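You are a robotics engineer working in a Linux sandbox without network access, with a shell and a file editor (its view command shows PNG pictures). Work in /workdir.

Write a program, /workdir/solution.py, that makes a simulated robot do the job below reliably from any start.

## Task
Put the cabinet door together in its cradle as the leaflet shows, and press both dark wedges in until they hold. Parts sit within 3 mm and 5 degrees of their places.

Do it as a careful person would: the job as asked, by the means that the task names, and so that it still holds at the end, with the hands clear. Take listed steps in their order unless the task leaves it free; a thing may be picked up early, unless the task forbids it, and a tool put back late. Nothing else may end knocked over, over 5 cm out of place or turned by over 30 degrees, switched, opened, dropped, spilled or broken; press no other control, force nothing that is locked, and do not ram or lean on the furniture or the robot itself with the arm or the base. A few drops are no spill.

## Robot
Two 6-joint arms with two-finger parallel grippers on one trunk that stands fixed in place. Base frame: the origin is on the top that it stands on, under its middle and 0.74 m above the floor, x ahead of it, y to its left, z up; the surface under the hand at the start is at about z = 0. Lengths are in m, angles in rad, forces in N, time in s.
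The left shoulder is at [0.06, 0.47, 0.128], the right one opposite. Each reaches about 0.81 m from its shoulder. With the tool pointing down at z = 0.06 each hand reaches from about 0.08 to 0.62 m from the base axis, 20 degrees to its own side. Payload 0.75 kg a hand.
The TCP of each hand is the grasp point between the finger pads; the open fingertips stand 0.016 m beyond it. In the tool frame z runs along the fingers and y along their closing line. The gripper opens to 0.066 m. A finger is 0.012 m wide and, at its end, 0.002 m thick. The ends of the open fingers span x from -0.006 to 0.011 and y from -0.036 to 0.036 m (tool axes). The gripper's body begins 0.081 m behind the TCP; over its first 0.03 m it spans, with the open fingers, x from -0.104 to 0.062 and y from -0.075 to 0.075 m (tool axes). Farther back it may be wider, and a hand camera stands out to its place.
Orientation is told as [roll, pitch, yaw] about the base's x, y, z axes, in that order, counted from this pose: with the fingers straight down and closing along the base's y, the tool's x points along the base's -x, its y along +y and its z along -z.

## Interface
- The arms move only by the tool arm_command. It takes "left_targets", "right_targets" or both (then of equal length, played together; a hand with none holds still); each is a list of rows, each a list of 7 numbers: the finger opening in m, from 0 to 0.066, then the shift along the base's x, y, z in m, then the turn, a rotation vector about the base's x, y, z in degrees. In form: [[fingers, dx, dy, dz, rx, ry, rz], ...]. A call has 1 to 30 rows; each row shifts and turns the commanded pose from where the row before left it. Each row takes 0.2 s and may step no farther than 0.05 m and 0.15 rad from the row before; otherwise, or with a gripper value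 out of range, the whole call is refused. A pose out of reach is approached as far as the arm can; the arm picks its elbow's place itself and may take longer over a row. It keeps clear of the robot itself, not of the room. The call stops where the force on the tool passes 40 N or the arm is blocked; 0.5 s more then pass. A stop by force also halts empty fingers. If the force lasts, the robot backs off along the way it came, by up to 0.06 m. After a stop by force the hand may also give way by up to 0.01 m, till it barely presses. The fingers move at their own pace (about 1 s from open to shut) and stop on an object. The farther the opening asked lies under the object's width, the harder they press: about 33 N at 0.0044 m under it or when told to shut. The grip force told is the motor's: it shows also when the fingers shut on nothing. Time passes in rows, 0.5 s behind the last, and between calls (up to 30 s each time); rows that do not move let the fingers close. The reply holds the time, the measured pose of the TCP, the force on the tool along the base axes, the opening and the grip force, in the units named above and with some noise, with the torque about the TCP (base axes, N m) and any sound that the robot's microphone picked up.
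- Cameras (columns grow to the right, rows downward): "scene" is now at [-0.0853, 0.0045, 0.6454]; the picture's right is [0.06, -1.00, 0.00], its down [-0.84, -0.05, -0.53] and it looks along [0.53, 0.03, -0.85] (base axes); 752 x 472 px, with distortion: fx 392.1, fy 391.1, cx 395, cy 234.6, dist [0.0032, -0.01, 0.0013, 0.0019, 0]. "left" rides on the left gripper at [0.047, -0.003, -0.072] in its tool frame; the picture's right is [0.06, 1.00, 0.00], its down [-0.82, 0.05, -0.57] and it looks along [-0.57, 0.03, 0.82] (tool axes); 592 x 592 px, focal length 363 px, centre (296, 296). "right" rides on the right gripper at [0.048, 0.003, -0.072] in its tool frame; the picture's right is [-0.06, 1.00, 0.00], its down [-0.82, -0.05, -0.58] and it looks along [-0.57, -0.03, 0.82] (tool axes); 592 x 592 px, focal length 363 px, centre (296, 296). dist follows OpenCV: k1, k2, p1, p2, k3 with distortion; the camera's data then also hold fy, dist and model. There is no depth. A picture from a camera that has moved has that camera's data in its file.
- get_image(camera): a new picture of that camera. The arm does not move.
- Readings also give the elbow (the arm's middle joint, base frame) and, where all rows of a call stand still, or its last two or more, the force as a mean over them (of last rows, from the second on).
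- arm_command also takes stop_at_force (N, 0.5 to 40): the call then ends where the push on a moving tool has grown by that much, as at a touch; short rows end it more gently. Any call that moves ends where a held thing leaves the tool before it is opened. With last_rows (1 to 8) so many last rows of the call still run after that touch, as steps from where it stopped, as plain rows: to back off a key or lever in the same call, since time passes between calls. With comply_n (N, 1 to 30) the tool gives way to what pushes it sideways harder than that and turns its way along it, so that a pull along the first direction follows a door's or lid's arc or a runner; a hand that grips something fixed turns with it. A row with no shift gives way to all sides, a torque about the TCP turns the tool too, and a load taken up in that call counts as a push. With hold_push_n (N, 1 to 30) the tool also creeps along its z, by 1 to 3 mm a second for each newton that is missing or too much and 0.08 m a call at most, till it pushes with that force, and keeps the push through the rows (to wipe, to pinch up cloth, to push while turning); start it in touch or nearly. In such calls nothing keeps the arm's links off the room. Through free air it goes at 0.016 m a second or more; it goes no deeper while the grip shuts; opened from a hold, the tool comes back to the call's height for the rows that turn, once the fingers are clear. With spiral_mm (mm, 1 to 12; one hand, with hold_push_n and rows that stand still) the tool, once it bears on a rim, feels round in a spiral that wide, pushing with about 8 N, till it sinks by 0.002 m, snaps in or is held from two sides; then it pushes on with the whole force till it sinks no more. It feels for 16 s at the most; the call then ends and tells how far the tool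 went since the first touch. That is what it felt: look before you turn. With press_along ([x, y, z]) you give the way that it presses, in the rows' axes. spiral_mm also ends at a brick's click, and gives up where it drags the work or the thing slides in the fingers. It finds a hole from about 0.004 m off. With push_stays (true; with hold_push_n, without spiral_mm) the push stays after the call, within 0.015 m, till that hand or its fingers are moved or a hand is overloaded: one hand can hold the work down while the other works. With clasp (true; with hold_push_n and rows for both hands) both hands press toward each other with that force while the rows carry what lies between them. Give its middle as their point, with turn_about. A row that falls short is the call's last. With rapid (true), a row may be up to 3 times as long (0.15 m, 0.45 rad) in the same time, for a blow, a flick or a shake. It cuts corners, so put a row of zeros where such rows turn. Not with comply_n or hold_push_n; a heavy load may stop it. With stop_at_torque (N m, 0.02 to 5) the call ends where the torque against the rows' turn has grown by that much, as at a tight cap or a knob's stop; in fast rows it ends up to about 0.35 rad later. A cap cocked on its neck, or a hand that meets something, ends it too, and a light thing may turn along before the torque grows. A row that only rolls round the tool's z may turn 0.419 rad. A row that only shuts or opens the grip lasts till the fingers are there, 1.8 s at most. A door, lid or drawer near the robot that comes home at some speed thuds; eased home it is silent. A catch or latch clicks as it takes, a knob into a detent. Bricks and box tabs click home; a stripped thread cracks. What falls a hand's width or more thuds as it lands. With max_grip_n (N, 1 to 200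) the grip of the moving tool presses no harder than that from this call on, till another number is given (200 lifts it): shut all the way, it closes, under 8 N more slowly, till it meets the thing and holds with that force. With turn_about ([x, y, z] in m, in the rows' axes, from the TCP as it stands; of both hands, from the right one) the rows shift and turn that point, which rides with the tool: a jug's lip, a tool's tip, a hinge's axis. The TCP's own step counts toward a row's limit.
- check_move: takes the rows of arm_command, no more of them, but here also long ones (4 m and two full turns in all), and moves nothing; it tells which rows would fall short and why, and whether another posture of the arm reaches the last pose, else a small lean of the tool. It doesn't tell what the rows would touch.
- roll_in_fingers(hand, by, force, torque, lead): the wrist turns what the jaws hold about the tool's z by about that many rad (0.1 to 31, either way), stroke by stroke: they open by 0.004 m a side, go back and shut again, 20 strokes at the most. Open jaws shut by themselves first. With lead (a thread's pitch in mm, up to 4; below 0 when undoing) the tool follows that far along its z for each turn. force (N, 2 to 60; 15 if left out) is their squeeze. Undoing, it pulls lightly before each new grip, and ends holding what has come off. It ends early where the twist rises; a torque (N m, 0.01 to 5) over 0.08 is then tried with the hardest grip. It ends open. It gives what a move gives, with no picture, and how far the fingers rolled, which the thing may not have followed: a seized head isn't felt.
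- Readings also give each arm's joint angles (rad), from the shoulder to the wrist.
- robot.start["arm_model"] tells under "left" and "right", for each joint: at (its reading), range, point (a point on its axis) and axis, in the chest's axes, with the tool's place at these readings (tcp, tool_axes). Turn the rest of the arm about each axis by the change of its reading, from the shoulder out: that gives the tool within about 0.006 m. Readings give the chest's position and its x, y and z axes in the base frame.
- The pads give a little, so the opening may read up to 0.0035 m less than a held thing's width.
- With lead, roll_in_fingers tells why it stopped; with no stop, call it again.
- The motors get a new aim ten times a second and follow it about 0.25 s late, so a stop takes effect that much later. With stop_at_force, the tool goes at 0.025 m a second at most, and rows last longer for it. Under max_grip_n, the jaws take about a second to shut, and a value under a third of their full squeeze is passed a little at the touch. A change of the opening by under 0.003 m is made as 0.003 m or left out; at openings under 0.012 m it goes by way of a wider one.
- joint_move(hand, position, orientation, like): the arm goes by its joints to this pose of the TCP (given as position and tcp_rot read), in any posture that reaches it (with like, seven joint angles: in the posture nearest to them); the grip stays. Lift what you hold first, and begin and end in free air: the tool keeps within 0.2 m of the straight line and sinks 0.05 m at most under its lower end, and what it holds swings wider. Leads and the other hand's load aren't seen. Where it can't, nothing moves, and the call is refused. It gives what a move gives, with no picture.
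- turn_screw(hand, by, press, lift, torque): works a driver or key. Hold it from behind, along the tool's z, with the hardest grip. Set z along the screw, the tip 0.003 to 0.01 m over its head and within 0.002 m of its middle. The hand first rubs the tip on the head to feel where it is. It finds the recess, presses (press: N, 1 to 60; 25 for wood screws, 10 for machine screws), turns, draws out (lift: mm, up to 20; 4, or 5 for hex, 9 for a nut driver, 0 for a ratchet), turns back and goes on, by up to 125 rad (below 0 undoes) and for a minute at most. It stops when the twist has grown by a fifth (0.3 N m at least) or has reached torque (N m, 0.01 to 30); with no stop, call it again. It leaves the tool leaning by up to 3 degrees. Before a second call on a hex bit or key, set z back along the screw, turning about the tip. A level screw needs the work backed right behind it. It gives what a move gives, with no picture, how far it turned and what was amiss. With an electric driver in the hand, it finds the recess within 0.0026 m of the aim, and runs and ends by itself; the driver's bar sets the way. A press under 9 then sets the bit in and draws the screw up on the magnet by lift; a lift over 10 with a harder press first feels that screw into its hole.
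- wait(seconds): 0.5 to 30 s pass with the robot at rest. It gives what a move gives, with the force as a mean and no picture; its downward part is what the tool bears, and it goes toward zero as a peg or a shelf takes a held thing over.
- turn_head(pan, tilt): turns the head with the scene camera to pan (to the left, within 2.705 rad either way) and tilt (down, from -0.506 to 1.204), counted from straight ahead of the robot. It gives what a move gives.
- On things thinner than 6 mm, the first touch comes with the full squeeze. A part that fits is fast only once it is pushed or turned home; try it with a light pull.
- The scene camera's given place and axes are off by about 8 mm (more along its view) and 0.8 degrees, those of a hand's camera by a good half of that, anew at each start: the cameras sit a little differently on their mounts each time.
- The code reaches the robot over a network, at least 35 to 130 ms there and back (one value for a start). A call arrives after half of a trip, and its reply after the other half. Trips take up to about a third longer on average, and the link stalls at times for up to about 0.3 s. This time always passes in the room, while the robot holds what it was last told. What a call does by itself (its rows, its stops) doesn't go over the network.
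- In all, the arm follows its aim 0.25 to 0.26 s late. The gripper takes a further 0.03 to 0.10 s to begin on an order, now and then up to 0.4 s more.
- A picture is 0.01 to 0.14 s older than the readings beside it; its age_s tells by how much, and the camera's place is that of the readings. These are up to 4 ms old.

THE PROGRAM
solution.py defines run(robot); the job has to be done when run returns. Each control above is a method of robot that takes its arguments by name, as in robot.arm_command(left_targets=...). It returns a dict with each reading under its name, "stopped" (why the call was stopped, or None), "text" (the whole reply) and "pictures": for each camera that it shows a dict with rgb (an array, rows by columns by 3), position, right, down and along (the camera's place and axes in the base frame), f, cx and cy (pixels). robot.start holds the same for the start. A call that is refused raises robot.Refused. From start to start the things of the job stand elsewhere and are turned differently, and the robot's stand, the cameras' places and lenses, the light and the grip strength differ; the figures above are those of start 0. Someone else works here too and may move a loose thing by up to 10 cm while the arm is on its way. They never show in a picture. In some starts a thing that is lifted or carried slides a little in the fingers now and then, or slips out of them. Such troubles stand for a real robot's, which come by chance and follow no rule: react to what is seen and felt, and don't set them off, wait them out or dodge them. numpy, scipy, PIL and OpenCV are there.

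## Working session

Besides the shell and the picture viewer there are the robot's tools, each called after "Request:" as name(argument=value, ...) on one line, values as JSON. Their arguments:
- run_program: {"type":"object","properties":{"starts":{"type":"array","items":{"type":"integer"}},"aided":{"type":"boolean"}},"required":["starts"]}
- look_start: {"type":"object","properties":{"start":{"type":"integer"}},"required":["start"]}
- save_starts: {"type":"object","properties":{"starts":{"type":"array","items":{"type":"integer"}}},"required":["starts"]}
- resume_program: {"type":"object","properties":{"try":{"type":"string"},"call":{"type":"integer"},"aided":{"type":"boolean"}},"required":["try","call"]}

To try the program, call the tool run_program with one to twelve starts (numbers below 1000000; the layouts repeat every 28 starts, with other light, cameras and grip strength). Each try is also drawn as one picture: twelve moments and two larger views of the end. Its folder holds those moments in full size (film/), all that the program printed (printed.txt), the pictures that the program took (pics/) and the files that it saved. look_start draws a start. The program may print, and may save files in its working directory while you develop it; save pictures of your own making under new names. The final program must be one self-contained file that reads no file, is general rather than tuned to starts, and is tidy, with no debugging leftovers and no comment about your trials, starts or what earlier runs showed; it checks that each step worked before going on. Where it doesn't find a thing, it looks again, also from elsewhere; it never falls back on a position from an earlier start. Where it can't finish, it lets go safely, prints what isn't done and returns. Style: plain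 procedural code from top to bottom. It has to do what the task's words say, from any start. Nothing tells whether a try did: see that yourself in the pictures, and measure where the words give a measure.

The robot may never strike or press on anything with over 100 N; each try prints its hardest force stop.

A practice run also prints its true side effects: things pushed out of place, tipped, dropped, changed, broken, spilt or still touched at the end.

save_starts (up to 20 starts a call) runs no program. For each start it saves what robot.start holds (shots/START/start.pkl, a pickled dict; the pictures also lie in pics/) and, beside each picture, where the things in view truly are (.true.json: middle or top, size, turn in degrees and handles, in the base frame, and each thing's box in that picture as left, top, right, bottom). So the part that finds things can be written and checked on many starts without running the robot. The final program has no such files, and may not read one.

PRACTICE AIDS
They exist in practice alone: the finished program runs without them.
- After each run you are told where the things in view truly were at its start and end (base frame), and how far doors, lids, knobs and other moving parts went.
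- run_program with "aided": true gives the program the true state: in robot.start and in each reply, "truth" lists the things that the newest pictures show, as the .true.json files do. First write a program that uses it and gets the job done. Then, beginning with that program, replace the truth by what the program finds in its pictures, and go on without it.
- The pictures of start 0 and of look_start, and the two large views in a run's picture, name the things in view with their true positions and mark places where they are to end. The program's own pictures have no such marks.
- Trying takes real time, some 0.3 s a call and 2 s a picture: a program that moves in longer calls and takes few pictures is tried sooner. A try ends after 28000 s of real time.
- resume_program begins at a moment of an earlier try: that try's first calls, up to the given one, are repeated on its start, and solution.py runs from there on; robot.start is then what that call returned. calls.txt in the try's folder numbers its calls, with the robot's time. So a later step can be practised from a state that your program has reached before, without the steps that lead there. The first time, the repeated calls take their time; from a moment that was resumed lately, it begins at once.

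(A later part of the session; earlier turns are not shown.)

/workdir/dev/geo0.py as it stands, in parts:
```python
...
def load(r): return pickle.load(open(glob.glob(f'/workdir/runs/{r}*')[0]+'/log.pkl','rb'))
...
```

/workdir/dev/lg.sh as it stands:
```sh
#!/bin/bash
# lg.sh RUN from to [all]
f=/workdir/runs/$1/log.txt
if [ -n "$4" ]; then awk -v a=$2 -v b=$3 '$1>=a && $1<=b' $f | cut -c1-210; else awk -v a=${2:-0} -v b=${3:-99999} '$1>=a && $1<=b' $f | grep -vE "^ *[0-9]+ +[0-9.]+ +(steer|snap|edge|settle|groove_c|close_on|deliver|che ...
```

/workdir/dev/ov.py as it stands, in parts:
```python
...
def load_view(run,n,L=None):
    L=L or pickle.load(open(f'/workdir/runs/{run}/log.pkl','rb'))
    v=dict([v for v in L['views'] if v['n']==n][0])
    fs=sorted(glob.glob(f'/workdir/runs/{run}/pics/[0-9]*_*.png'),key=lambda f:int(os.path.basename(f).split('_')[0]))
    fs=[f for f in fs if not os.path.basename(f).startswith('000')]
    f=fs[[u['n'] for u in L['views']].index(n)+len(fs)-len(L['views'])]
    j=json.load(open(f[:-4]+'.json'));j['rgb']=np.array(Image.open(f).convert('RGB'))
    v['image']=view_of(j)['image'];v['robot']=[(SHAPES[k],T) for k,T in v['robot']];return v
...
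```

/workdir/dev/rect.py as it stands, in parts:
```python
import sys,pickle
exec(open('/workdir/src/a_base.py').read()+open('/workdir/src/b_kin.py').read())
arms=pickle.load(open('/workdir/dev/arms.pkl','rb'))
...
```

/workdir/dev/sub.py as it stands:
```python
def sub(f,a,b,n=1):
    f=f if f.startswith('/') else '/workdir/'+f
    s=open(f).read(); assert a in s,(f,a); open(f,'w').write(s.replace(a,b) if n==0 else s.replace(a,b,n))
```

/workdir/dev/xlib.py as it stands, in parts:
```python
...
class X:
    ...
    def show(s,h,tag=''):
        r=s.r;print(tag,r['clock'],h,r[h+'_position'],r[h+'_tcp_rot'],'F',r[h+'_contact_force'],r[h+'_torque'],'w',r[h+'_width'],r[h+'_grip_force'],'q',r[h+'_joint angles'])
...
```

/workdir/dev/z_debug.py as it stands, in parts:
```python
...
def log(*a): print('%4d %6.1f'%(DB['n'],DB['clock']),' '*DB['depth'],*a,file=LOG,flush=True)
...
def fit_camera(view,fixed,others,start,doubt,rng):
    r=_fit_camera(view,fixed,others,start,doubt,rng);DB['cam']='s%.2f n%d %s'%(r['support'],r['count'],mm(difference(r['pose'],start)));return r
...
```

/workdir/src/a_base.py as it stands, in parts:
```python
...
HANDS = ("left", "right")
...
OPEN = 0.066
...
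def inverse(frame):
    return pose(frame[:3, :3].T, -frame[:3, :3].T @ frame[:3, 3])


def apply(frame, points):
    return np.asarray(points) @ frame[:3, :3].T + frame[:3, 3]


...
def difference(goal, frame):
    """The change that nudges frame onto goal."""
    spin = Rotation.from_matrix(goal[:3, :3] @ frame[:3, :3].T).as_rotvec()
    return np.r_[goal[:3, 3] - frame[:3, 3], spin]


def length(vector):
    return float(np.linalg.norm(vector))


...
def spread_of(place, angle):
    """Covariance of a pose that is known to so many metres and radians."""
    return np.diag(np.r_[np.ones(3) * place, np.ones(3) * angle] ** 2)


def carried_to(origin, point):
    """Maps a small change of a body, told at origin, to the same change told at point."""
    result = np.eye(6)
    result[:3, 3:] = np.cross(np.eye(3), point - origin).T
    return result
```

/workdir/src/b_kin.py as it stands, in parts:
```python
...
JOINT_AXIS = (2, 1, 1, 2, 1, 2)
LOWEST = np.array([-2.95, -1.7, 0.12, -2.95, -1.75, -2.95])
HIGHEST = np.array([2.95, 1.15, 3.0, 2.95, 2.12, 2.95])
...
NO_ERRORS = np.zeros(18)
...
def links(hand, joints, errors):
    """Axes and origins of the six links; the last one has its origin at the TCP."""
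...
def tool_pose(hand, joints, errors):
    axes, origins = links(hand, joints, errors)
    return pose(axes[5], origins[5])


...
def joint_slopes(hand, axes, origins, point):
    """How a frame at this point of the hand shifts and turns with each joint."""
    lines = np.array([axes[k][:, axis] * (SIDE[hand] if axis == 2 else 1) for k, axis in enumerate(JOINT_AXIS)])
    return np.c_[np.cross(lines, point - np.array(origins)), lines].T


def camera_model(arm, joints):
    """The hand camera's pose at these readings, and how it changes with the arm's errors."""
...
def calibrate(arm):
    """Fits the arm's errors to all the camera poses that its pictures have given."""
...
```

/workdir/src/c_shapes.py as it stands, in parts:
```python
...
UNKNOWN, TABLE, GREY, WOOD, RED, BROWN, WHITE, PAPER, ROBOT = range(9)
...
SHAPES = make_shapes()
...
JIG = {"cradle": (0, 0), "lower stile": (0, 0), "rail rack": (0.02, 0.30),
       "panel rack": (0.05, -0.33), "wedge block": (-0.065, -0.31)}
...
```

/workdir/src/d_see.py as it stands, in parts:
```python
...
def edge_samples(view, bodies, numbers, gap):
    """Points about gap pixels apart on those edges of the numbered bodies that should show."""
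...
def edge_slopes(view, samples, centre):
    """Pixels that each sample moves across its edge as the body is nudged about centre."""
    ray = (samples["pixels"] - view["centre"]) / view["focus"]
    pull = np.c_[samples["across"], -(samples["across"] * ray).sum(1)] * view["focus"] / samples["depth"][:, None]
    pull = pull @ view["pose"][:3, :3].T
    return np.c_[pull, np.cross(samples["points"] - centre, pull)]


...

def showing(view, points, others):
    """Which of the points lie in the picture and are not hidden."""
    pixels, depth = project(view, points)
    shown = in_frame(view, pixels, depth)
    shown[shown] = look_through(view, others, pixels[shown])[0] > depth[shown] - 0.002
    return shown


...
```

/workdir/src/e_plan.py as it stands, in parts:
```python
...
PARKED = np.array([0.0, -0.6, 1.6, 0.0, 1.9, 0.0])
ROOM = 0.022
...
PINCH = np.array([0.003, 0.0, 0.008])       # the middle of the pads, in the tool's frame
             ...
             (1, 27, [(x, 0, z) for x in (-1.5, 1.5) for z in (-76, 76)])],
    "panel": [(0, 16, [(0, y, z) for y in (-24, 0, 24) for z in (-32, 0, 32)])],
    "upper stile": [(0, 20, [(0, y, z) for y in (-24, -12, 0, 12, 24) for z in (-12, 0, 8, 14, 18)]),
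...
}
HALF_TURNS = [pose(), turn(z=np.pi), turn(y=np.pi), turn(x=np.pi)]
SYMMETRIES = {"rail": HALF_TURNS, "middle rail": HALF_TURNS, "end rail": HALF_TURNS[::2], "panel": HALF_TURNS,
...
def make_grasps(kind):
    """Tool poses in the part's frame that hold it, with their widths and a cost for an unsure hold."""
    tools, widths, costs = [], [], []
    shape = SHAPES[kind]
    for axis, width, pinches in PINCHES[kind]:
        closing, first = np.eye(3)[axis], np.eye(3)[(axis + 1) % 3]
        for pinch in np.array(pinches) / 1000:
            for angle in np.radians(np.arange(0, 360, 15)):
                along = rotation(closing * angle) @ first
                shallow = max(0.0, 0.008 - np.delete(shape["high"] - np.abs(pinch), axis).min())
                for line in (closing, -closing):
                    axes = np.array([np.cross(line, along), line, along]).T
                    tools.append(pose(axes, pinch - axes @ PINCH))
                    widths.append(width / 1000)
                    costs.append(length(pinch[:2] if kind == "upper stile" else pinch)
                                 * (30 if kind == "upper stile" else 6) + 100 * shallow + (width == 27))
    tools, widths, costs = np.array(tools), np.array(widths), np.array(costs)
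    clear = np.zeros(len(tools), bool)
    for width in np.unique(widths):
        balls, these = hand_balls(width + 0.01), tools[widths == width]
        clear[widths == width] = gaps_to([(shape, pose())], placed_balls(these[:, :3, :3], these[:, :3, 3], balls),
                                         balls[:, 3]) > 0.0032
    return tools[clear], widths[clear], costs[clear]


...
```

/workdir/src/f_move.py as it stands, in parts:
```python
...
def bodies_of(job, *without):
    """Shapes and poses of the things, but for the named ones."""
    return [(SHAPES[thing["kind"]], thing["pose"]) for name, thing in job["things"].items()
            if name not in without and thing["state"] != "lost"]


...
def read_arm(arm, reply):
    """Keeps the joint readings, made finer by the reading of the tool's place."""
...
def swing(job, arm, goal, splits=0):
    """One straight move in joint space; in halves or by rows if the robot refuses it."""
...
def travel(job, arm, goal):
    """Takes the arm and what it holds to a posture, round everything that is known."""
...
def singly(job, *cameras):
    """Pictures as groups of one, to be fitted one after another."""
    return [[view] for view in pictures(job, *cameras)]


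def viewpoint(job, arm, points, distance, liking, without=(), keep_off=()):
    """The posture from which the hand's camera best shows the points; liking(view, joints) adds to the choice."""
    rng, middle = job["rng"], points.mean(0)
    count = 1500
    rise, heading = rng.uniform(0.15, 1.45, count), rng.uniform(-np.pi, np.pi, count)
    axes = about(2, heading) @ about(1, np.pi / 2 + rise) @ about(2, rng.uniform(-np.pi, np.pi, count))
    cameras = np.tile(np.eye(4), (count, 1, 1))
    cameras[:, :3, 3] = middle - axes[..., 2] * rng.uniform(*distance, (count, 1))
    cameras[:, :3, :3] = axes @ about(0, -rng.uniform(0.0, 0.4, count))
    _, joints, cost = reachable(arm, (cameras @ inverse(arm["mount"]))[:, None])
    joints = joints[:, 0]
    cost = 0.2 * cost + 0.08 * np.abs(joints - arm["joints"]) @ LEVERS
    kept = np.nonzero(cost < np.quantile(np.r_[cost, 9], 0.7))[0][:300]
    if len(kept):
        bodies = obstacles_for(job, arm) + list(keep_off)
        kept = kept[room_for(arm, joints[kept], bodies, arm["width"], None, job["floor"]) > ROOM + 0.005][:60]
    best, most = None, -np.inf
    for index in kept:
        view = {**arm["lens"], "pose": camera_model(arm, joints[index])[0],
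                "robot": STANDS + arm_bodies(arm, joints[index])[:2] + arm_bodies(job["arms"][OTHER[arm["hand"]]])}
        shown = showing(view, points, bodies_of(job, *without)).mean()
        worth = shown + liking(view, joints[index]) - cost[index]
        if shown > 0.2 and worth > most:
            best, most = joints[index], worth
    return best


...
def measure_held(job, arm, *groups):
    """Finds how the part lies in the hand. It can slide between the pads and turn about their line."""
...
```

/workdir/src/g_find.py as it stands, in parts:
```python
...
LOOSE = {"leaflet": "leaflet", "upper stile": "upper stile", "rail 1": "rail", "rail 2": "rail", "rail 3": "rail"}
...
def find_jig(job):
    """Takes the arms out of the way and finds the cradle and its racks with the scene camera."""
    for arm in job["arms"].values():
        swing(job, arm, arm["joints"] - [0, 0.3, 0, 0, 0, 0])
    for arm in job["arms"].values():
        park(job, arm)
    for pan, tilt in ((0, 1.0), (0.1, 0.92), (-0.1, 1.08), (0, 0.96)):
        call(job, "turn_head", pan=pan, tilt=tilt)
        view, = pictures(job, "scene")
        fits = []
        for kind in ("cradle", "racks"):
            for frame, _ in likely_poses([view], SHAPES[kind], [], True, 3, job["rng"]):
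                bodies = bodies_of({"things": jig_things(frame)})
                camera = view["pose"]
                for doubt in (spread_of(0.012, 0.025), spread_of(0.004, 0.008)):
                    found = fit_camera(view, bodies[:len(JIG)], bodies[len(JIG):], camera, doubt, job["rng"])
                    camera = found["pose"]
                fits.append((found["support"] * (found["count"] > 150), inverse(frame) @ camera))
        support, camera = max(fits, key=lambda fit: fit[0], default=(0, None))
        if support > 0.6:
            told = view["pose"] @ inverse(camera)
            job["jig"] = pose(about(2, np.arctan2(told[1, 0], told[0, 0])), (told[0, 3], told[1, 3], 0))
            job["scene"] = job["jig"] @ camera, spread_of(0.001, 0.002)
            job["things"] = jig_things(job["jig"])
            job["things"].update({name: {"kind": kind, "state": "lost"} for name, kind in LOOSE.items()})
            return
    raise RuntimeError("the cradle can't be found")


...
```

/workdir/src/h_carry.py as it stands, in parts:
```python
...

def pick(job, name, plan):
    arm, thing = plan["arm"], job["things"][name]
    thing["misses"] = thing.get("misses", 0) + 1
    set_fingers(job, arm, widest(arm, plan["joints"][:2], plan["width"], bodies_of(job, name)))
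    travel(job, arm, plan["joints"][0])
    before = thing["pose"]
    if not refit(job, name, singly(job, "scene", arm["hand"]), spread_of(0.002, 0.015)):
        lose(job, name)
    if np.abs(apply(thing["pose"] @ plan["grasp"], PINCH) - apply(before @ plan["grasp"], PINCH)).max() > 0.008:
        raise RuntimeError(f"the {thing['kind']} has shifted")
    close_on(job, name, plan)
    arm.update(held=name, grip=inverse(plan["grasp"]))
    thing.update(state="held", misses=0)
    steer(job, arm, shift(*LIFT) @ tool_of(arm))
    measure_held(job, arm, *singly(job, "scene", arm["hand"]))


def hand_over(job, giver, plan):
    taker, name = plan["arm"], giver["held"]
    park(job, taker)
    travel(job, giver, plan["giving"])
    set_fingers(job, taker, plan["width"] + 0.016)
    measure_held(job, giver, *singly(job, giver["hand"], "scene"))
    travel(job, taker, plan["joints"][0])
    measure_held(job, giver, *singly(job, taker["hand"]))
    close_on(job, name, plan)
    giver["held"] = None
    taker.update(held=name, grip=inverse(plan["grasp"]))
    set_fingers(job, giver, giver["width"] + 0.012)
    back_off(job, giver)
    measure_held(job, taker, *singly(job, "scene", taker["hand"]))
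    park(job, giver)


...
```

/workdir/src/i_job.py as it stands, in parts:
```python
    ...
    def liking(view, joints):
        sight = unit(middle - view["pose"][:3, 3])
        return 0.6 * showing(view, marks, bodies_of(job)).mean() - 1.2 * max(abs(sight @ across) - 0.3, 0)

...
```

```bash
cd /workdir; cat > dev/cal4.py <<'E'
exec(open('/workdir/dev/lib.py').read())
def torques(hand,q):
    axes,origins=links(hand,q,NO_ERRORS)
    com=origins[5]-0.1*axes[5][:,2]-0.01*axes[5][:,0]
    return -joint_slopes(hand,axes,origins,com)[2]
np.set_printoptions(precision=2,suppress=True,linewidth=220)
for run in sys.argv[1:]:
    job=pickle.load(open(sorted(glob.glob(f'/workdir/runs/{run}/ck_*.pkl'))[-1],'rb'))
    L=pickle.load(open(f'/workdir/runs/{run}/log.pkl','rb'))
    lines=open(f'/workdir/runs/{run}/log.txt').read().split('\n')
    V={v['n']:v for v in L['views']}
    def joints(h,n):
        r=[c for c in L['calls'] if c[0]<=n][-1][3];a={'hand':h};read_arm(a,r);return a['joints']
    for h,arm in job['arms'].items():
        T=np.array([torques(h,s[0]) for s in arm['sightings']]);Q=np.array([s[0] for s in arm['sightings']])
        print(run,h,arm['errors'][6:12]*1000,'t4+ %d/%d t5+ %d t6+ %d'%((T[:,3]>0).sum(),len(T),(T[:,4]>0).sum(),(T[:,5]>0).sum()),'q5',Q[:,4].min().round(1),Q[:,4].max().round(1),'q4',Q[:,3].min().round(1),Q[:,3].max().round(1))
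    for i,l in enumerate(lines):
        w=l.split()
        if len(w)>2 and w[2]=='pick': h=[x for x in w if x in HANDS][0]
        if len(w)>2 and w[2]=='deliver' and 'refit' in lines[i-1]:
            n=int(w[0]);name=' '.join(lines[i-1].split()[3:5]);arm=job['arms'][h]
            if name not in V[n]['things']: continue
            grip=inverse(tool_pose(h,joints(h,n),arm['errors']))@V[n]['things'][name]['pose']
        if len(w)>2 and w[2]=='groove_contrast':
            n=int(w[0]);q=joints(h,n);tool=tool_pose(h,q,arm['errors']);seen=V[n]['things'][name]['pose']
            d=min((difference(seen@f,tool@grip) for f in HALF_TURNS),key=lambda d:length(d[3:]))
            ax,o=links(h,q,arm['errors']);J=joint_slopes(h,ax,o,seen[:3,3]);W=np.diag([1,1,1,.2,.2,.2])
            dq=np.linalg.solve(J[:,3:].T@W@W@J[:,3:]+1e-4*np.eye(3),J[:,3:].T@W@W@d)
            print(n,h[0],'q',q,'t',torques(h,q)[3:]*[10,10,100],'d',(d[:3]*1000).round(0),np.degrees(d[3:]).round(1),'dq',(dq*1000).round(0),'rest',((d-J[:,3:]@dq)[:3]*1000).round(0))
E
export OMP_NUM_THREADS=1 OPENBLAS_NUM_THREADS=1; time python dev/cal4.py 013_start20 013_start13 013_start1
```

```text
013_start20 left [-7.55  1.32  1.06 45.19 39.39 20.93] t4+ 5/27 t5+ 19 t6+ 15 q5 0.8 1.9 q4 -0.9 1.1
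013_start20 right [  4.99  11.1    2.19  -9.18 -42.3  -29.18] t4+ 4/23 t5+ 19 t6+ 12 q5 0.7 1.9 q4 -0.8 1.3
158 l q [ 1.02  0.04  1.33  1.14  1.33 -2.76] t [-0.9   0.26 -0.94] d [  6. -11.  -2.] [-0.7  0.3  2.2] dq [ -9. -45.  10.] rest [-1. -5. -3.]
162 l q [ 1.56 -0.16  1.31 -0.35  1.22  0.69] t [0.34 0.73 0.2 ] d [  5.  -7. -12.] [ 2.9  3.  -2.9] dq [ 34.  25. -28.] rest [ 12. -10.  -6.]
257 l q [ 1.36 -0.08  1.22  0.17  1.22 -2.29] t [-0.22  0.65 -0.63] d [ 6. -3. -0.] [-0.6  0.9 -0.1] dq [ -6. -12.  10.] rest [ 4. -2. -2.]
261 l q [ 0.88 -0.17  1.66  1.32  1.33 -0.63] t [-0.93  0.16  0.7 ] d [ 8. -5.  3.] [1.  1.4 1. ] dq [  4. -30.  31.] rest [ 3. -2.  1.]
400 l q [ 1.57 -0.23  1.46 -0.46  1.06 -1.76] t [ 0.28  0.69 -0.62] d [ 7. -1.  2.] [-0.6  0.4  0.2] dq [-20.  -6.  21.] rest [ 4. -1. -0.]
405 l q [ 1.43 -0.07  1.35  0.05  0.8   0.28] t [-0.01  0.92  0.29] d [ 4. -2. -2.] [ 1.2  2.  -3.2] dq [ 27.  14. -18.] rest [ 8. -3.  0.]
013_start13 left [  0.09  -2.2   -2.41 -11.62  10.08 -70.47] t4+ 6/16 t5+ 12 t6+ 3 q5 0.8 1.9 q4 -1.4 1.1
013_start13 right [ -6.01  -4.46  -9.85  75.98 -10.25  -9.35] t4+ 4/28 t5+ 20 t6+ 16 q5 0.4 2.0 q4 -0.9 1.4
88 l q [ 1.27 -0.23  1.57  0.53  0.64  2.76] t [-0.3   0.78 -0.15] d [-0.  6. -1.] [-0.1  0.   0.3] dq [-7.  4.  8.] rest [-0.  5.  0.]
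92 l q [ 1.43  0.01  1.   -0.12  1.42  0.59] t [0.15 0.71 0.28] d [-2.  6.  1.] [-0.6  0.1 -0.7] dq [ 6.  5. -7.] rest [-1.  5.  2.]
204 l q [1.33 0.2  0.83 0.16 1.38 0.23] t [-0.11  0.74  0.29] d [-0.  5.  0.] [-0.1  0.2 -0.1] dq [1. 7. 1.] rest [0. 4. 1.]
208 l q [ 1.46  0.11  1.15 -0.19  0.89 -1.81] t [ 0.05  0.81 -0.76] d [0. 1. 1.] [-0.5 -0.5  1. ] dq [-13.  -3.  14.] rest [-2.  1. -0.]
289 r q [ 0.91  0.3   1.31  1.54  1.73 -0.44] t [-1.   -0.04  0.92] d [-1.  4.  0.] [-0.8 -1.2  1.4] dq [-10.   4.   1.] rest [-1.  5.  3.]
293 r q [ 0.99 -0.21  1.87  1.83  0.95  1.67] t [-0.81 -0.22 -0.32] d [-0.  5.  2.] [ 2.   0.6 -0.3] dq [ 22.  -1. -15.] rest [-2.  5. -2.]
013_start1 left [  3.32   1.19  -6.54 -11.31  17.2   30.27] t4+ 3/27 t5+ 26 t6+ 13 q5 0.5 1.9 q4 -1.2 1.0
013_start1 right [ -0.25   5.42   9.72 -15.91 -20.7  -20.7 ] t4+ 3/38 t5+ 26 t6+ 13 q5 1.0 1.9 q4 -1.1 1.1
108 l q [ 1.09 -0.4   1.67  0.71  0.92 -0.8 ] t [-0.52  0.7  -0.06] d [-1. -1.  3.] [ 0.2 -0.   0.8] dq [ 0. -8.  6.] rest [-2. -0.  2.]
113 l q [ 1.22 -0.31  2.24 -0.33 -0.99 -2.14] t [-0.32  0.81 -0.49] d [ 3. -1. -3.] [0.4 1.  0.8] dq [15. 15. -2.] rest [-1.  0. -1.]
182 l q [ 1.44  0.05  1.26 -0.14  0.57  0.39] t [0.1  0.97 0.23] d [ 2. -2. -2.] [ 0.5  0.1 -0.5] dq [ 3.  8. -6.] rest [ 2. -2. -1.]
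186 l q [ 1.35 -0.34  1.5  -0.04  1.35 -2.35] t [-0.03  0.53 -0.39] d [ 2. -1.  2.] [-0.3 -0.3  0.4] dq [-7. -9.  5.] rest [-0.  0.  1.]
273 l q [ 1.34 -0.02  0.97 -0.    1.56 -2.68] t [-0.03  0.51 -0.26] d [ 2. -1.  1.] [-0.1  0.1  0.2] dq [-3. -5.  4.] rest [ 1. -1. -0.]
277 l q [ 1.32 -0.22  1.42 -0.01  1.04  0.74] t [0.07 0.83 0.52] d [ 0. -1.  0.] [ 0.   0.3 -0.4] dq [ 5. -2. -3.] rest [ 1. -1.  0.]
real	0m2.191s
user	0m1.994s
sys	0m0.181s
```

```bash
cd /workdir; cat > dev/sc1.py <<'E'
exec(open('/workdir/dev/ov.py').read().split("if __name__")[0])
for run in sys.argv[1:]:
    L=pickle.load(open(f'/workdir/runs/{run}/log.pkl','rb'))
    sv=[v for v in L['views'] if v['camera']=='scene']
    print(run)
    rng=np.random.default_rng(0);P=np.array([.14,0.03,.42]);ref=sv[8]['pose']
    for u in [sv[1],sv[2],sv[8],sv[len(sv)//2],sv[-1]]:
        v=load_view(run,u['n'],L);job={'things':v['things']}
        fixed=[(SHAPES[t['kind']],t['pose']) for t in job['things'].values() if t['state']=='fixed']
        T=v['pose'];o=[]
        for k in range(4):
            f=fit_camera(v,fixed,bodies_of(job,*JIG),T,spread_of(.003,.005) if k else spread_of(.001,.001),rng);T=f['pose']
            o.append((apply(T@inverse(ref),P)-P)*1000)
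        C=np.linalg.inv(f['weight']);J=carried_to(T[:3,3],P)[:3]
        print(u['n'],'%.2f %.2f n%d'%(f['support'],f['worth'],f['count']),np.round(o,1).tolist(),'sd',(np.sqrt(np.diag(J@C@J.T))*1000).round(1))
E
export OMP_NUM_THREADS=1 OPENBLAS_NUM_THREADS=1; time python dev/sc1.py 013_start20 013_start13 013_start1; grep "snap scene" runs/013_start13/log.txt | head -8
```

```text
013_start20
11 0.86 0.67 n247 [[0.0, 0.0, 0.5], [-0.7, -0.1, 0.2], [-1.4, -0.1, -0.1], [-2.0, -0.2, -0.4]] sd [2.7 2.6 1.1]
62 0.88 0.67 n247 [[-0.0, 0.0, 0.5], [-0.7, -0.1, 0.2], [-1.4, -0.2, -0.1], [-2.0, -0.2, -0.4]] sd [2.7 2.6 1.1]
127 0.91 0.66 n145 [[0.1, 0.0, -0.2], [-0.2, 0.2, -0.4], [-0.6, 0.5, -0.6], [-1.0, 0.6, -0.7]] sd [4.6 3.4 1.4]
266 0.94 0.67 n219 [[-0.6, 0.0, -0.0], [-0.9, 0.2, -0.3], [-1.4, 0.3, -0.4], [-1.8, 0.5, -0.6]] sd [3.6 3.  1.3]
555 0.93 0.69 n216 [[-1.5, -0.0, -0.2], [-2.2, 0.0, -0.5], [-2.8, 0.1, -0.8], [-3.4, 0.1, -1.0]] sd [2.6 2.4 1.1]
013_start13
11 0.89 0.68 n227 [[-0.1, 0.1, 0.0], [-0.1, -0.5, -0.0], [-0.1, -1.0, -0.1], [-0.0, -1.5, -0.1]] sd [3.  3.2 1.4]
62 0.90 0.69 n222 [[-0.1, 0.1, 0.1], [-0.1, -0.5, -0.0], [-0.1, -1.1, -0.1], [-0.1, -1.6, -0.1]] sd [2.9 3.2 1.3]
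103 0.93 0.69 n100 [[0.0, -0.0, -0.1], [0.4, -0.5, -0.5], [0.8, -0.9, -1.0], [1.2, -1.2, -1.5]] sd [7.6 6.2 5.7]
228 0.94 0.67 n124 [[-0.0, -0.4, -0.0], [0.1, -0.7, -0.1], [0.2, -1.1, -0.1], [0.3, -1.4, -0.1]] sd [5.  4.  2.5]
449 0.93 0.67 n196 [[0.1, -0.9, -0.3], [0.2, -1.6, -0.4], [0.2, -2.2, -0.4], [0.3, -2.8, -0.4]] sd [2.7 2.8 1.4]
013_start1
11 0.95 0.71 n248 [[0.1, -0.0, -0.0], [-0.1, 0.1, -0.1], [-0.2, 0.2, -0.1], [-0.3, 0.2, -0.1]] sd [2.4 2.6 1.2]
63 0.95 0.72 n248 [[0.0, -0.0, 0.0], [-0.1, 0.1, -0.0], [-0.2, 0.2, -0.1], [-0.3, 0.3, -0.1]] sd [2.3 2.6 1.2]
108 0.95 0.71 n238 [[-0.0, 0.0, 0.0], [-0.1, 0.1, -0.0], [-0.2, 0.1, -0.1], [-0.3, 0.1, -0.1]] sd [2.7 2.7 1.3]
331 0.93 0.69 n231 [[0.0, 0.2, -0.1], [-0.1, 0.2, -0.1], [-0.2, 0.3, -0.2], [-0.3, 0.4, -0.2]] sd [2.4 2.7 1.2]
711 0.90 0.66 n216 [[-0.3, 0.4, -0.3], [-0.4, 0.4, -0.4], [-0.5, 0.4, -0.4], [-0.6, 0.5, -0.4]] sd [2.  2.1 1.1]
   9    9.8   snap scene  UNFIT
  11   11.9   snap scene s0.89 n226 [-0.0 -0.1 0.0|0.0 -0.0 0.0] 
  62   81.1  snap scene s0.91 n221 [-0.0 -0.1 0.0|0.0 -0.0 0.0] 
  64   83.5  snap scene s0.92 n221 [-0.0 -0.0 -0.0|0.0 0.0 0.0] 
  68   89.2    snap scene s0.92 n221 [-0.0 -0.1 0.0|0.0 -0.0 -0.0] 
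  82  103.5    snap scene s0.92 n221 [0.0 -0.0 -0.0|0.0 -0.0 0.0] 
  88  110.3   snap scene s0.94 n208 [0.0 -0.1 -0.0|0.0 -0.0 0.0] 
  92  115.3   snap scene s0.92 n217 [-0.0 -0.0 0.0|0.0 0.0 0.0] 
real	0m6.184s
user	0m5.988s
sys	0m0.228s
```

```bash
cd /workdir; cat > dev/sc2.py <<'E'
exec(open('/workdir/dev/ov.py').read().split("if __name__")[0])
for run in sys.argv[1:]:
    L=pickle.load(open(f'/workdir/runs/{run}/log.pkl','rb'))
    sv=[v for v in L['views'] if v['camera']=='scene']
    print(run)
    rng=np.random.default_rng(0);P=np.array([.14,0.03,.42]);ref=sv[8]['pose']
    def polish(v):
        job={'things':v['things']}
        fixed=[(SHAPES[t['kind']],t['pose']) for t in job['things'].values() if t['state']=='fixed']
        f=fit_camera(v,fixed,bodies_of(job,*JIG),v['pose'],spread_of(.0005,.001),rng);o=[]
        for k in range(3):
            f=fit_camera(v,fixed,bodies_of(job,*JIG),f['pose'],np.linalg.inv(f['weight']/20+np.linalg.inv(spread_of(.01,.02))),rng);o.append(f['pose'])
        return f,o
    for u in [sv[1],sv[2],sv[8],sv[len(sv)//2],sv[-1]]:
        v=load_view(run,u['n'],L);f,o=polish(v)
        print(u['n'],'%.2f %.2f n%d'%(f['support'],f['worth'],f['count']),np.round([(apply(T@inverse(ref),P)-P)*1000 for T in o],1).tolist())
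    job=pickle.load(open(sorted(glob.glob(f'/workdir/runs/{run}/ck_*.pkl'))[-1],'rb'))
    for h,arm in job['arms'].items():
        S=[];D=[]
        for u in L['views']:
            if u['camera']==h and u.get('fitted') and u['things']:
                v=load_view(run,u['n'],L);f,o=polish(v)
                if f['count']>60:
                    r=[c for c in L['calls'] if c[0]<=u['n']][-1][3];a={'hand':h};read_arm(a,r)
                    S.append((a['joints'],f['pose'],np.linalg.inv(np.linalg.inv(f['weight']+np.eye(6))+spread_of(.0003,.0006))))
        new={**arm,'sightings':S};calibrate(new);six={**arm,'sightings':S[:6],'errors':NO_ERRORS};calibrate(six);old6={**arm,'sightings':arm['sightings'][:6],'errors':NO_ERRORS};calibrate(old6)
        R=np.array([difference(s[1],camera_model(new,s[0])[0]) for s in S]);chi=[r@s[2]@r for r,s in zip(R,S)]
        Q=[np.delete(c[3][h+'_joint angles'],2) for c in L['calls'] if c[1]=='arm_command' and h+'_targets' in c[2]]
        print(h,len(S),'chi2 median %.1f'%np.median(chi),'res mm',np.median(np.abs(R[:,:3]),0)*1000)
        for nm,a in (('old',arm),('six',six),('old6',old6)):
            d=np.array([(tool_pose(h,q,a['errors'])-tool_pose(h,q,new['errors']))[:3,3] for q in Q])*1000
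            print('   ',nm,'tool diff mean',d.mean(0).round(1),'rms %.1f max %.1f'%(np.sqrt((d**2).sum(1).mean()),np.sqrt((d**2).sum(1).max())))
E
export OMP_NUM_THREADS=1 OPENBLAS_NUM_THREADS=1; time python dev/sc2.py 013_start20 013_start13 013_start1
```

```text
013_start20
11 0.87 0.67 n245 [[-4.4, 0.2, -1.3], [-6.0, 0.7, -1.9], [-6.5, 1.0, -2.1]]
62 0.86 0.67 n245 [[-4.4, 0.0, -1.3], [-6.0, 0.5, -1.8], [-6.5, 0.9, -2.0]]
127 0.91 0.66 n149 [[-3.2, 0.7, -1.2], [-5.4, 0.9, -1.8], [-6.1, 0.8, -2.1]]
266 0.93 0.67 n220 [[-3.9, 0.7, -1.2], [-5.7, 0.9, -1.8], [-6.5, 1.1, -2.1]]
555 0.94 0.69 n216 [[-5.4, 0.4, -1.7], [-6.6, 0.6, -2.2], [-7.0, 0.7, -2.4]]
left 28 chi2 median 6.7 res mm [0.701 0.62  0.7  ]
    old tool diff mean [-0.1 -0.4 -0. ] rms 0.5 max 0.6
    six tool diff mean [-0.1 -0.5  0.8] rms 1.1 max 1.5
    old6 tool diff mean [ 0.1 -0.8  0.1] rms 0.8 max 1.1
right 23 chi2 median 6.9 res mm [0.72  0.964 1.196]
    old tool diff mean [ 0.3  0.  -0.1] rms 0.4 max 0.6
    six tool diff mean [ 0.1 -0.7  0.8] rms 1.2 max 1.9
    old6 tool diff mean [ 0.3 -1.2  1.6] rms 2.1 max 3.0
013_start13
11 0.88 0.68 n227 [[0.6, -3.2, -0.1], [1.0, -4.5, -0.0], [1.3, -4.9, 0.0]]
62 0.91 0.69 n222 [[0.4, -3.3, -0.1], [0.9, -4.6, -0.1], [1.1, -5.2, -0.1]]
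103 0.91 0.68 n96 [[2.1, -2.2, -1.4], [3.2, -2.8, -1.4], [3.8, -3.1, -1.0]]
228 0.91 0.66 n125 [[1.3, -3.0, 0.1], [2.3, -4.2, 0.4], [3.0, -4.8, 0.7]]
449 0.92 0.66 n196 [[0.8, -4.1, -0.2], [1.1, -5.1, -0.1], [1.2, -5.4, -0.1]]
left 16 chi2 median 3.1 res mm [1.727 0.999 0.688]
    old tool diff mean [-0.3  0.1  0.1] rms 0.4 max 0.8
    six tool diff mean [-0.9  0.8  0.8] rms 1.5 max 2.2
    old6 tool diff mean [-0.2 -0.1 -0.7] rms 0.7 max 1.1
right 28 chi2 median 4.5 res mm [0.428 0.555 0.72 ]
    old tool diff mean [ 0.2 -0.   0. ] rms 0.3 max 0.7
    six tool diff mean [ 0.3 -0.4  0.4] rms 0.7 max 1.0
    old6 tool diff mean [ 0.2 -0.5  0.5] rms 0.9 max 2.1
013_start1
11 0.95 0.71 n248 [[-0.6, 0.5, -0.3], [-0.8, 0.7, -0.3], [-0.9, 0.8, -0.4]]
63 0.95 0.72 n248 [[-0.6, 0.5, -0.2], [-0.9, 0.7, -0.4], [-1.0, 0.8, -0.4]]
108 0.94 0.71 n238 [[-0.6, 0.3, -0.2], [-0.8, 0.4, -0.3], [-0.9, 0.4, -0.4]]
331 0.93 0.69 n230 [[-0.5, 0.5, -0.3], [-0.7, 0.7, -0.4], [-0.8, 0.8, -0.4]]
711 0.90 0.66 n216 [[-0.7, 0.5, -0.5], [-0.8, 0.6, -0.5], [-0.8, 0.6, -0.6]]
left 27 chi2 median 2.3 res mm [0.512 0.561 0.346]
    old tool diff mean [-0.1  0.1 -0. ] rms 0.2 max 0.4
    six tool diff mean [-0.4  0.8  0.8] rms 1.4 max 2.3
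    old6 tool diff mean [-0.4  1.1  0.8] rms 1.6 max 2.3
right 38 chi2 median 3.2 res mm [0.567 0.604 0.9  ]
    old tool diff mean [-0.  -0.2  0.2] rms 0.3 max 0.6
    six tool diff mean [-0.  -1.7  2.2] rms 2.9 max 3.9
    old6 tool diff mean [ 0.3 -2.1  2.7] rms 3.5 max 4.4
real	0m57.260s
user	0m56.827s
sys	0m0.367s
```

```bash
cd /workdir; export OMP_NUM_THREADS=1 OPENBLAS_NUM_THREADS=1; python dev/ov.py 013_start13 all 123 227 313; cp v/a.png v/b.png; python dev/ov.py 013_start20 "panel 1" 494 525 526 536 537 554
```

```text
(no output)
```

View /workdir/v/b.png

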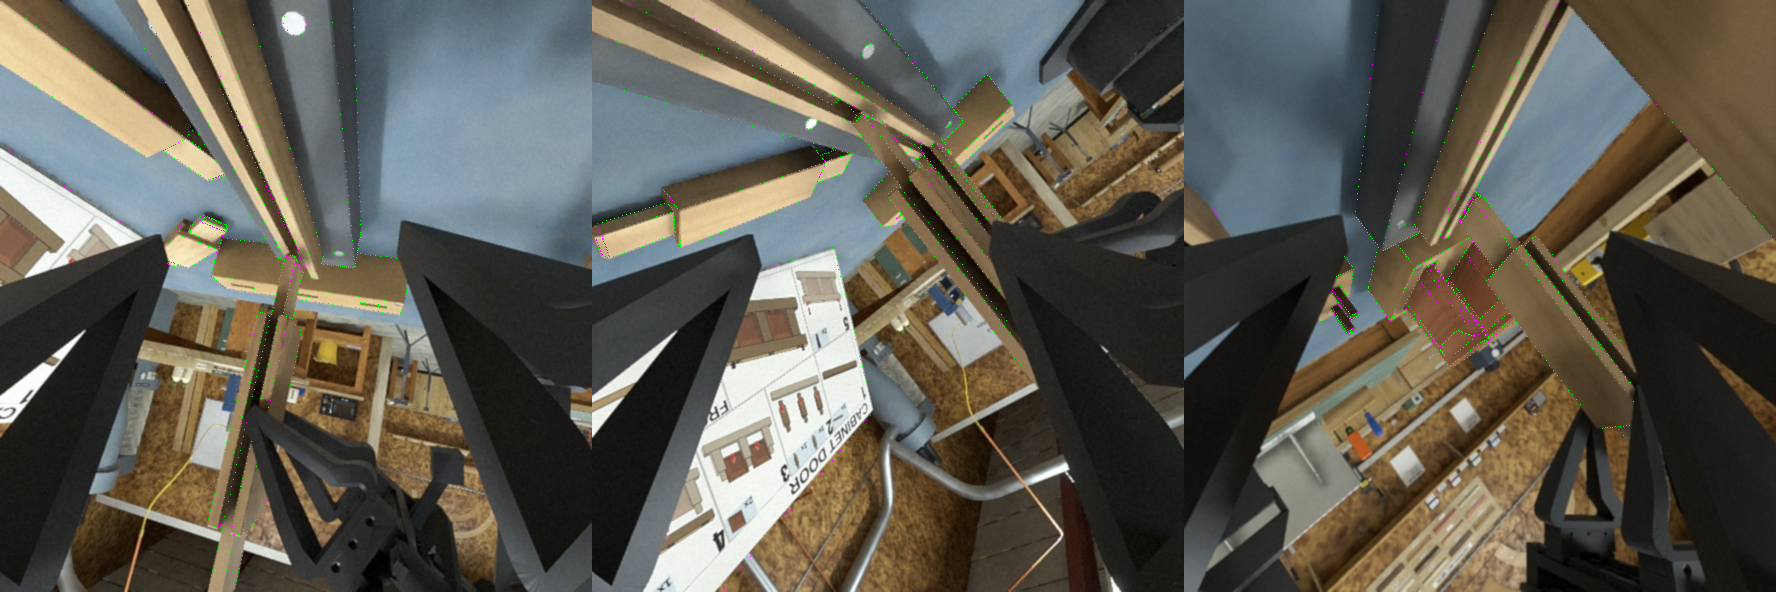

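View /workdir/v/a.png

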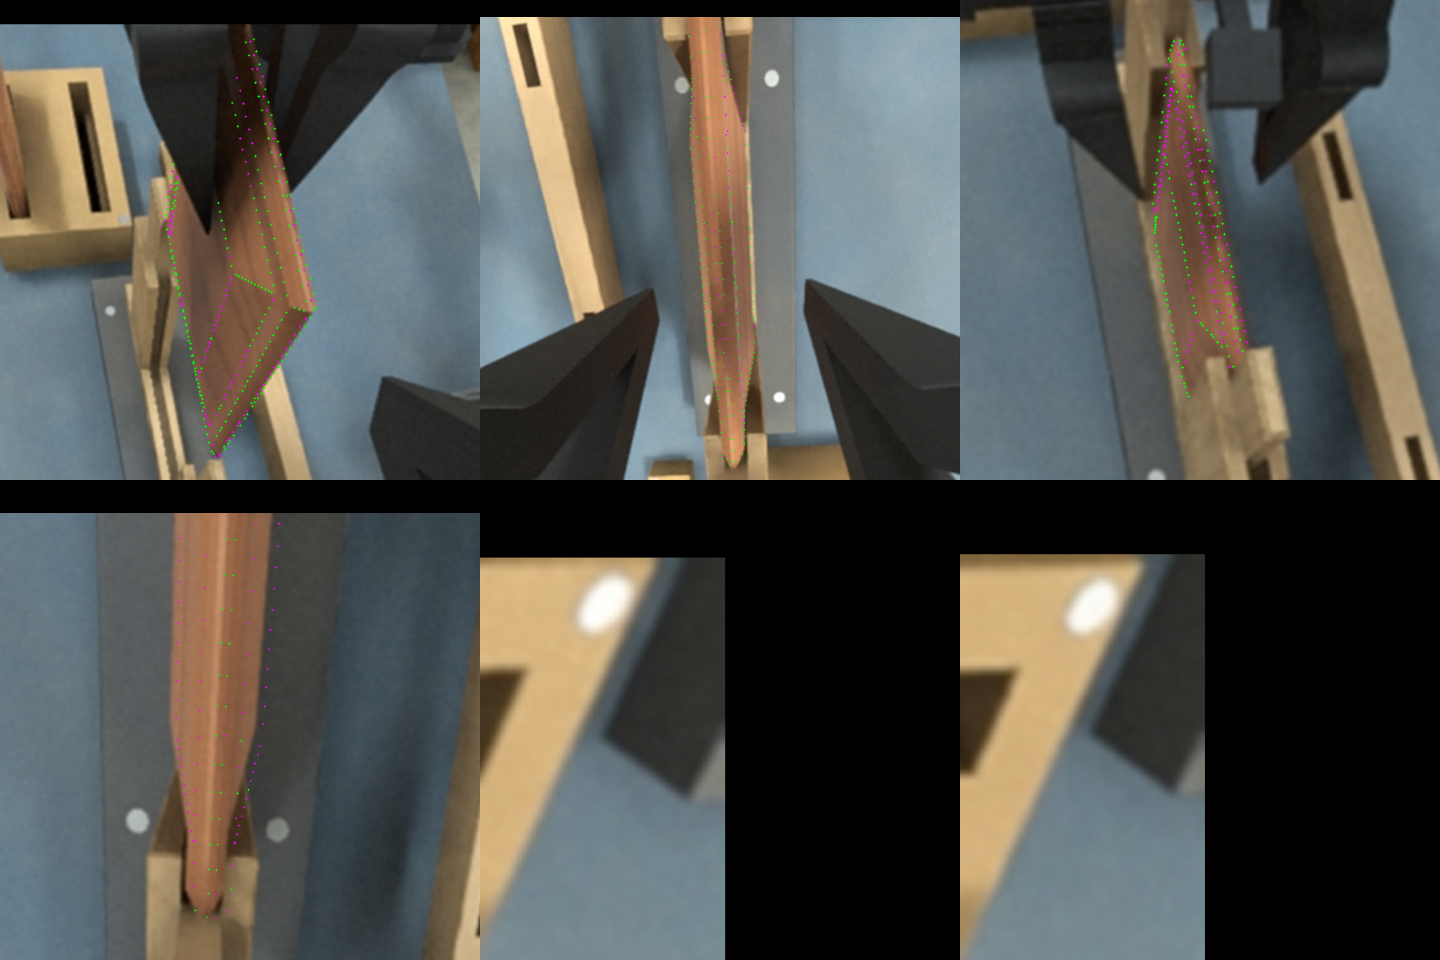

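```bash
cd /workdir
python - <<'E'
import sys;sys.path.insert(0,'dev')
from sub import sub
sub('src/b_kin.py','LOWEST = np.array([-2.95, -1.7, 0.12,','LOWEST = np.array([-2.95, -1.7, 0.42,')
sub('src/g_find.py','''        swing(job, arm, arm["joints"] - [0, 0.3, 0, 0, 0, 0])
''','''        bend = max(0.9 - arm["joints"][2], 0)
        if arm["joints"][1] > PARKED[1]:
            swing(job, arm, arm["joints"] + [0, -0.3 - 0.55 * bend, bend, 0, -0.45 * bend, 0])
''')
sub('src/g_find.py','''                fits.append((found["support"] * (found["count"] > 150), inverse(frame) @ camera))
''','''                for _ in range(4 if found["support"] > 0.6 else 0):
                    doubt = np.linalg.inv(found["weight"] / 20 + np.linalg.inv(spread_of(0.01, 0.02)))
                    found = fit_camera(view, bodies[:len(JIG)], bodies[len(JIG):], found["pose"], doubt, job["rng"])
                fits.append((found["support"] * (found["count"] > 150), inverse(frame) @ found["pose"]))
''')
sub('src/g_find.py','''            job["things"].update({name: {"kind": kind, "state": "lost"} for name, kind in LOOSE.items()})
            return
''','''            job["things"].update({name: {"kind": kind, "state": "lost"} for name, kind in LOOSE.items()})
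            return True
''')
sub('src/d_see.py','''def showing(view, points, others):''','''def sharpness(view, body, others):
    """The weight with which this view would fix the body's pose, going by the edges that should show."""
    samples = edge_samples(view, [body] + others, [0], 3)
    slopes, sides = edge_slopes(view, samples, body[1][:3, 3]), samples["sides"]
    worth = np.where(sides[0] == sides[1], np.clip(np.abs(samples["step"]), 0.03, 0.4), 0.7)
    return slopes.T @ (slopes * np.where((sides == UNKNOWN).any(0), 0.15, worth)[:, None])


def showing(view, points, others):''')
sub('src/f_move.py','''        worth = shown + liking(view, joints[index]) - cost[index]
        if shown > 0.2 and worth > most:''','''        worth = shown + liking(view, joints[index]) - cost[index] if shown > 0.2 else -np.inf
        if worth > most:''')
sub('src/f_move.py','''> ROOM + 0.005][:60]''','''> ROOM + 0.005][:100]''')
sub('src/e_plan.py','''[(0, y, z) for y in (-24, 0, 24) for z in (-32, 0, 32)])],''','''[(0, y, z) for y in (-20, -10, 0, 10, 20) for z in range(-28, 29, 14)])],''')
sub('src/e_plan.py','''                                 * (30 if kind == "upper stile" else 6) + 100 * shallow + (width == 27))''','''                                 * OFF_CENTRE[kind] + 100 * shallow + (width == 27))''')
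sub('src/e_plan.py','''HALF_TURNS = [''','''OFF_CENTRE = {"rail": 6, "panel": 15, "upper stile": 30, "wedge": 6}        # cost for each metre
HALF_TURNS = [''')
sub('src/h_carry.py','''    measure_held(job, giver, *singly(job, giver["hand"], "scene"))
    travel(job, taker, plan["joints"][0])
''','''    planned = job["things"][name]["pose"]
    measure_held(job, giver, *singly(job, giver["hand"], "scene"))
    check_unmoved(job["things"][name], planned, plan["grasp"])
    travel(job, taker, plan["joints"][0])
''')
sub('src/h_carry.py','''    if np.abs(apply(thing["pose"] @ plan["grasp"], PINCH) - apply(before @ plan["grasp"], PINCH)).max() > 0.008:
        raise RuntimeError(f"the {thing['kind']} has shifted")
''','''    check_unmoved(thing, before, plan["grasp"])
''')
sub('src/h_carry.py','''def pick(job, name, plan):''','''def check_unmoved(thing, before, grasp):
    change = difference(thing["pose"] @ grasp, before @ grasp)
    if length(change[:3]) > 0.01 or length(change[3:]) > 0.15:
        raise RuntimeError(f"the {thing['kind']} has shifted")


def pick(job, name, plan):''')
E
sed -n 1,12p src/h_carry.py
```

```text
# ---------------------------------------------------------------- choosing holds

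LIFT = np.array([0, 0, 0.065])
HOVER = 0.012           # above the height at which a part begins to enter
HAND_OVER = 1.2         # its cost against that of awkward holds

# Per kind: the heights above its seat at which it enters and is let go, and its leading points.
FITS = {"rail": (0.044, 0.0, [(0, 0, -RAIL_END)]),
        "panel": (0.173, 0.004, [(0, -0.06, -0.068), (0, 0.06, -0.068)]),
        "upper stile": (0.044, 0.0, [(0, -PITCH, -0.0225), (0, PITCH, -0.0225)]),
        "wedge": (0.038, 0.014, [(0, 0, -WEDGE_END)])}
FITS["end rail"] = FITS["middle rail"] = FITS["rail"]
```

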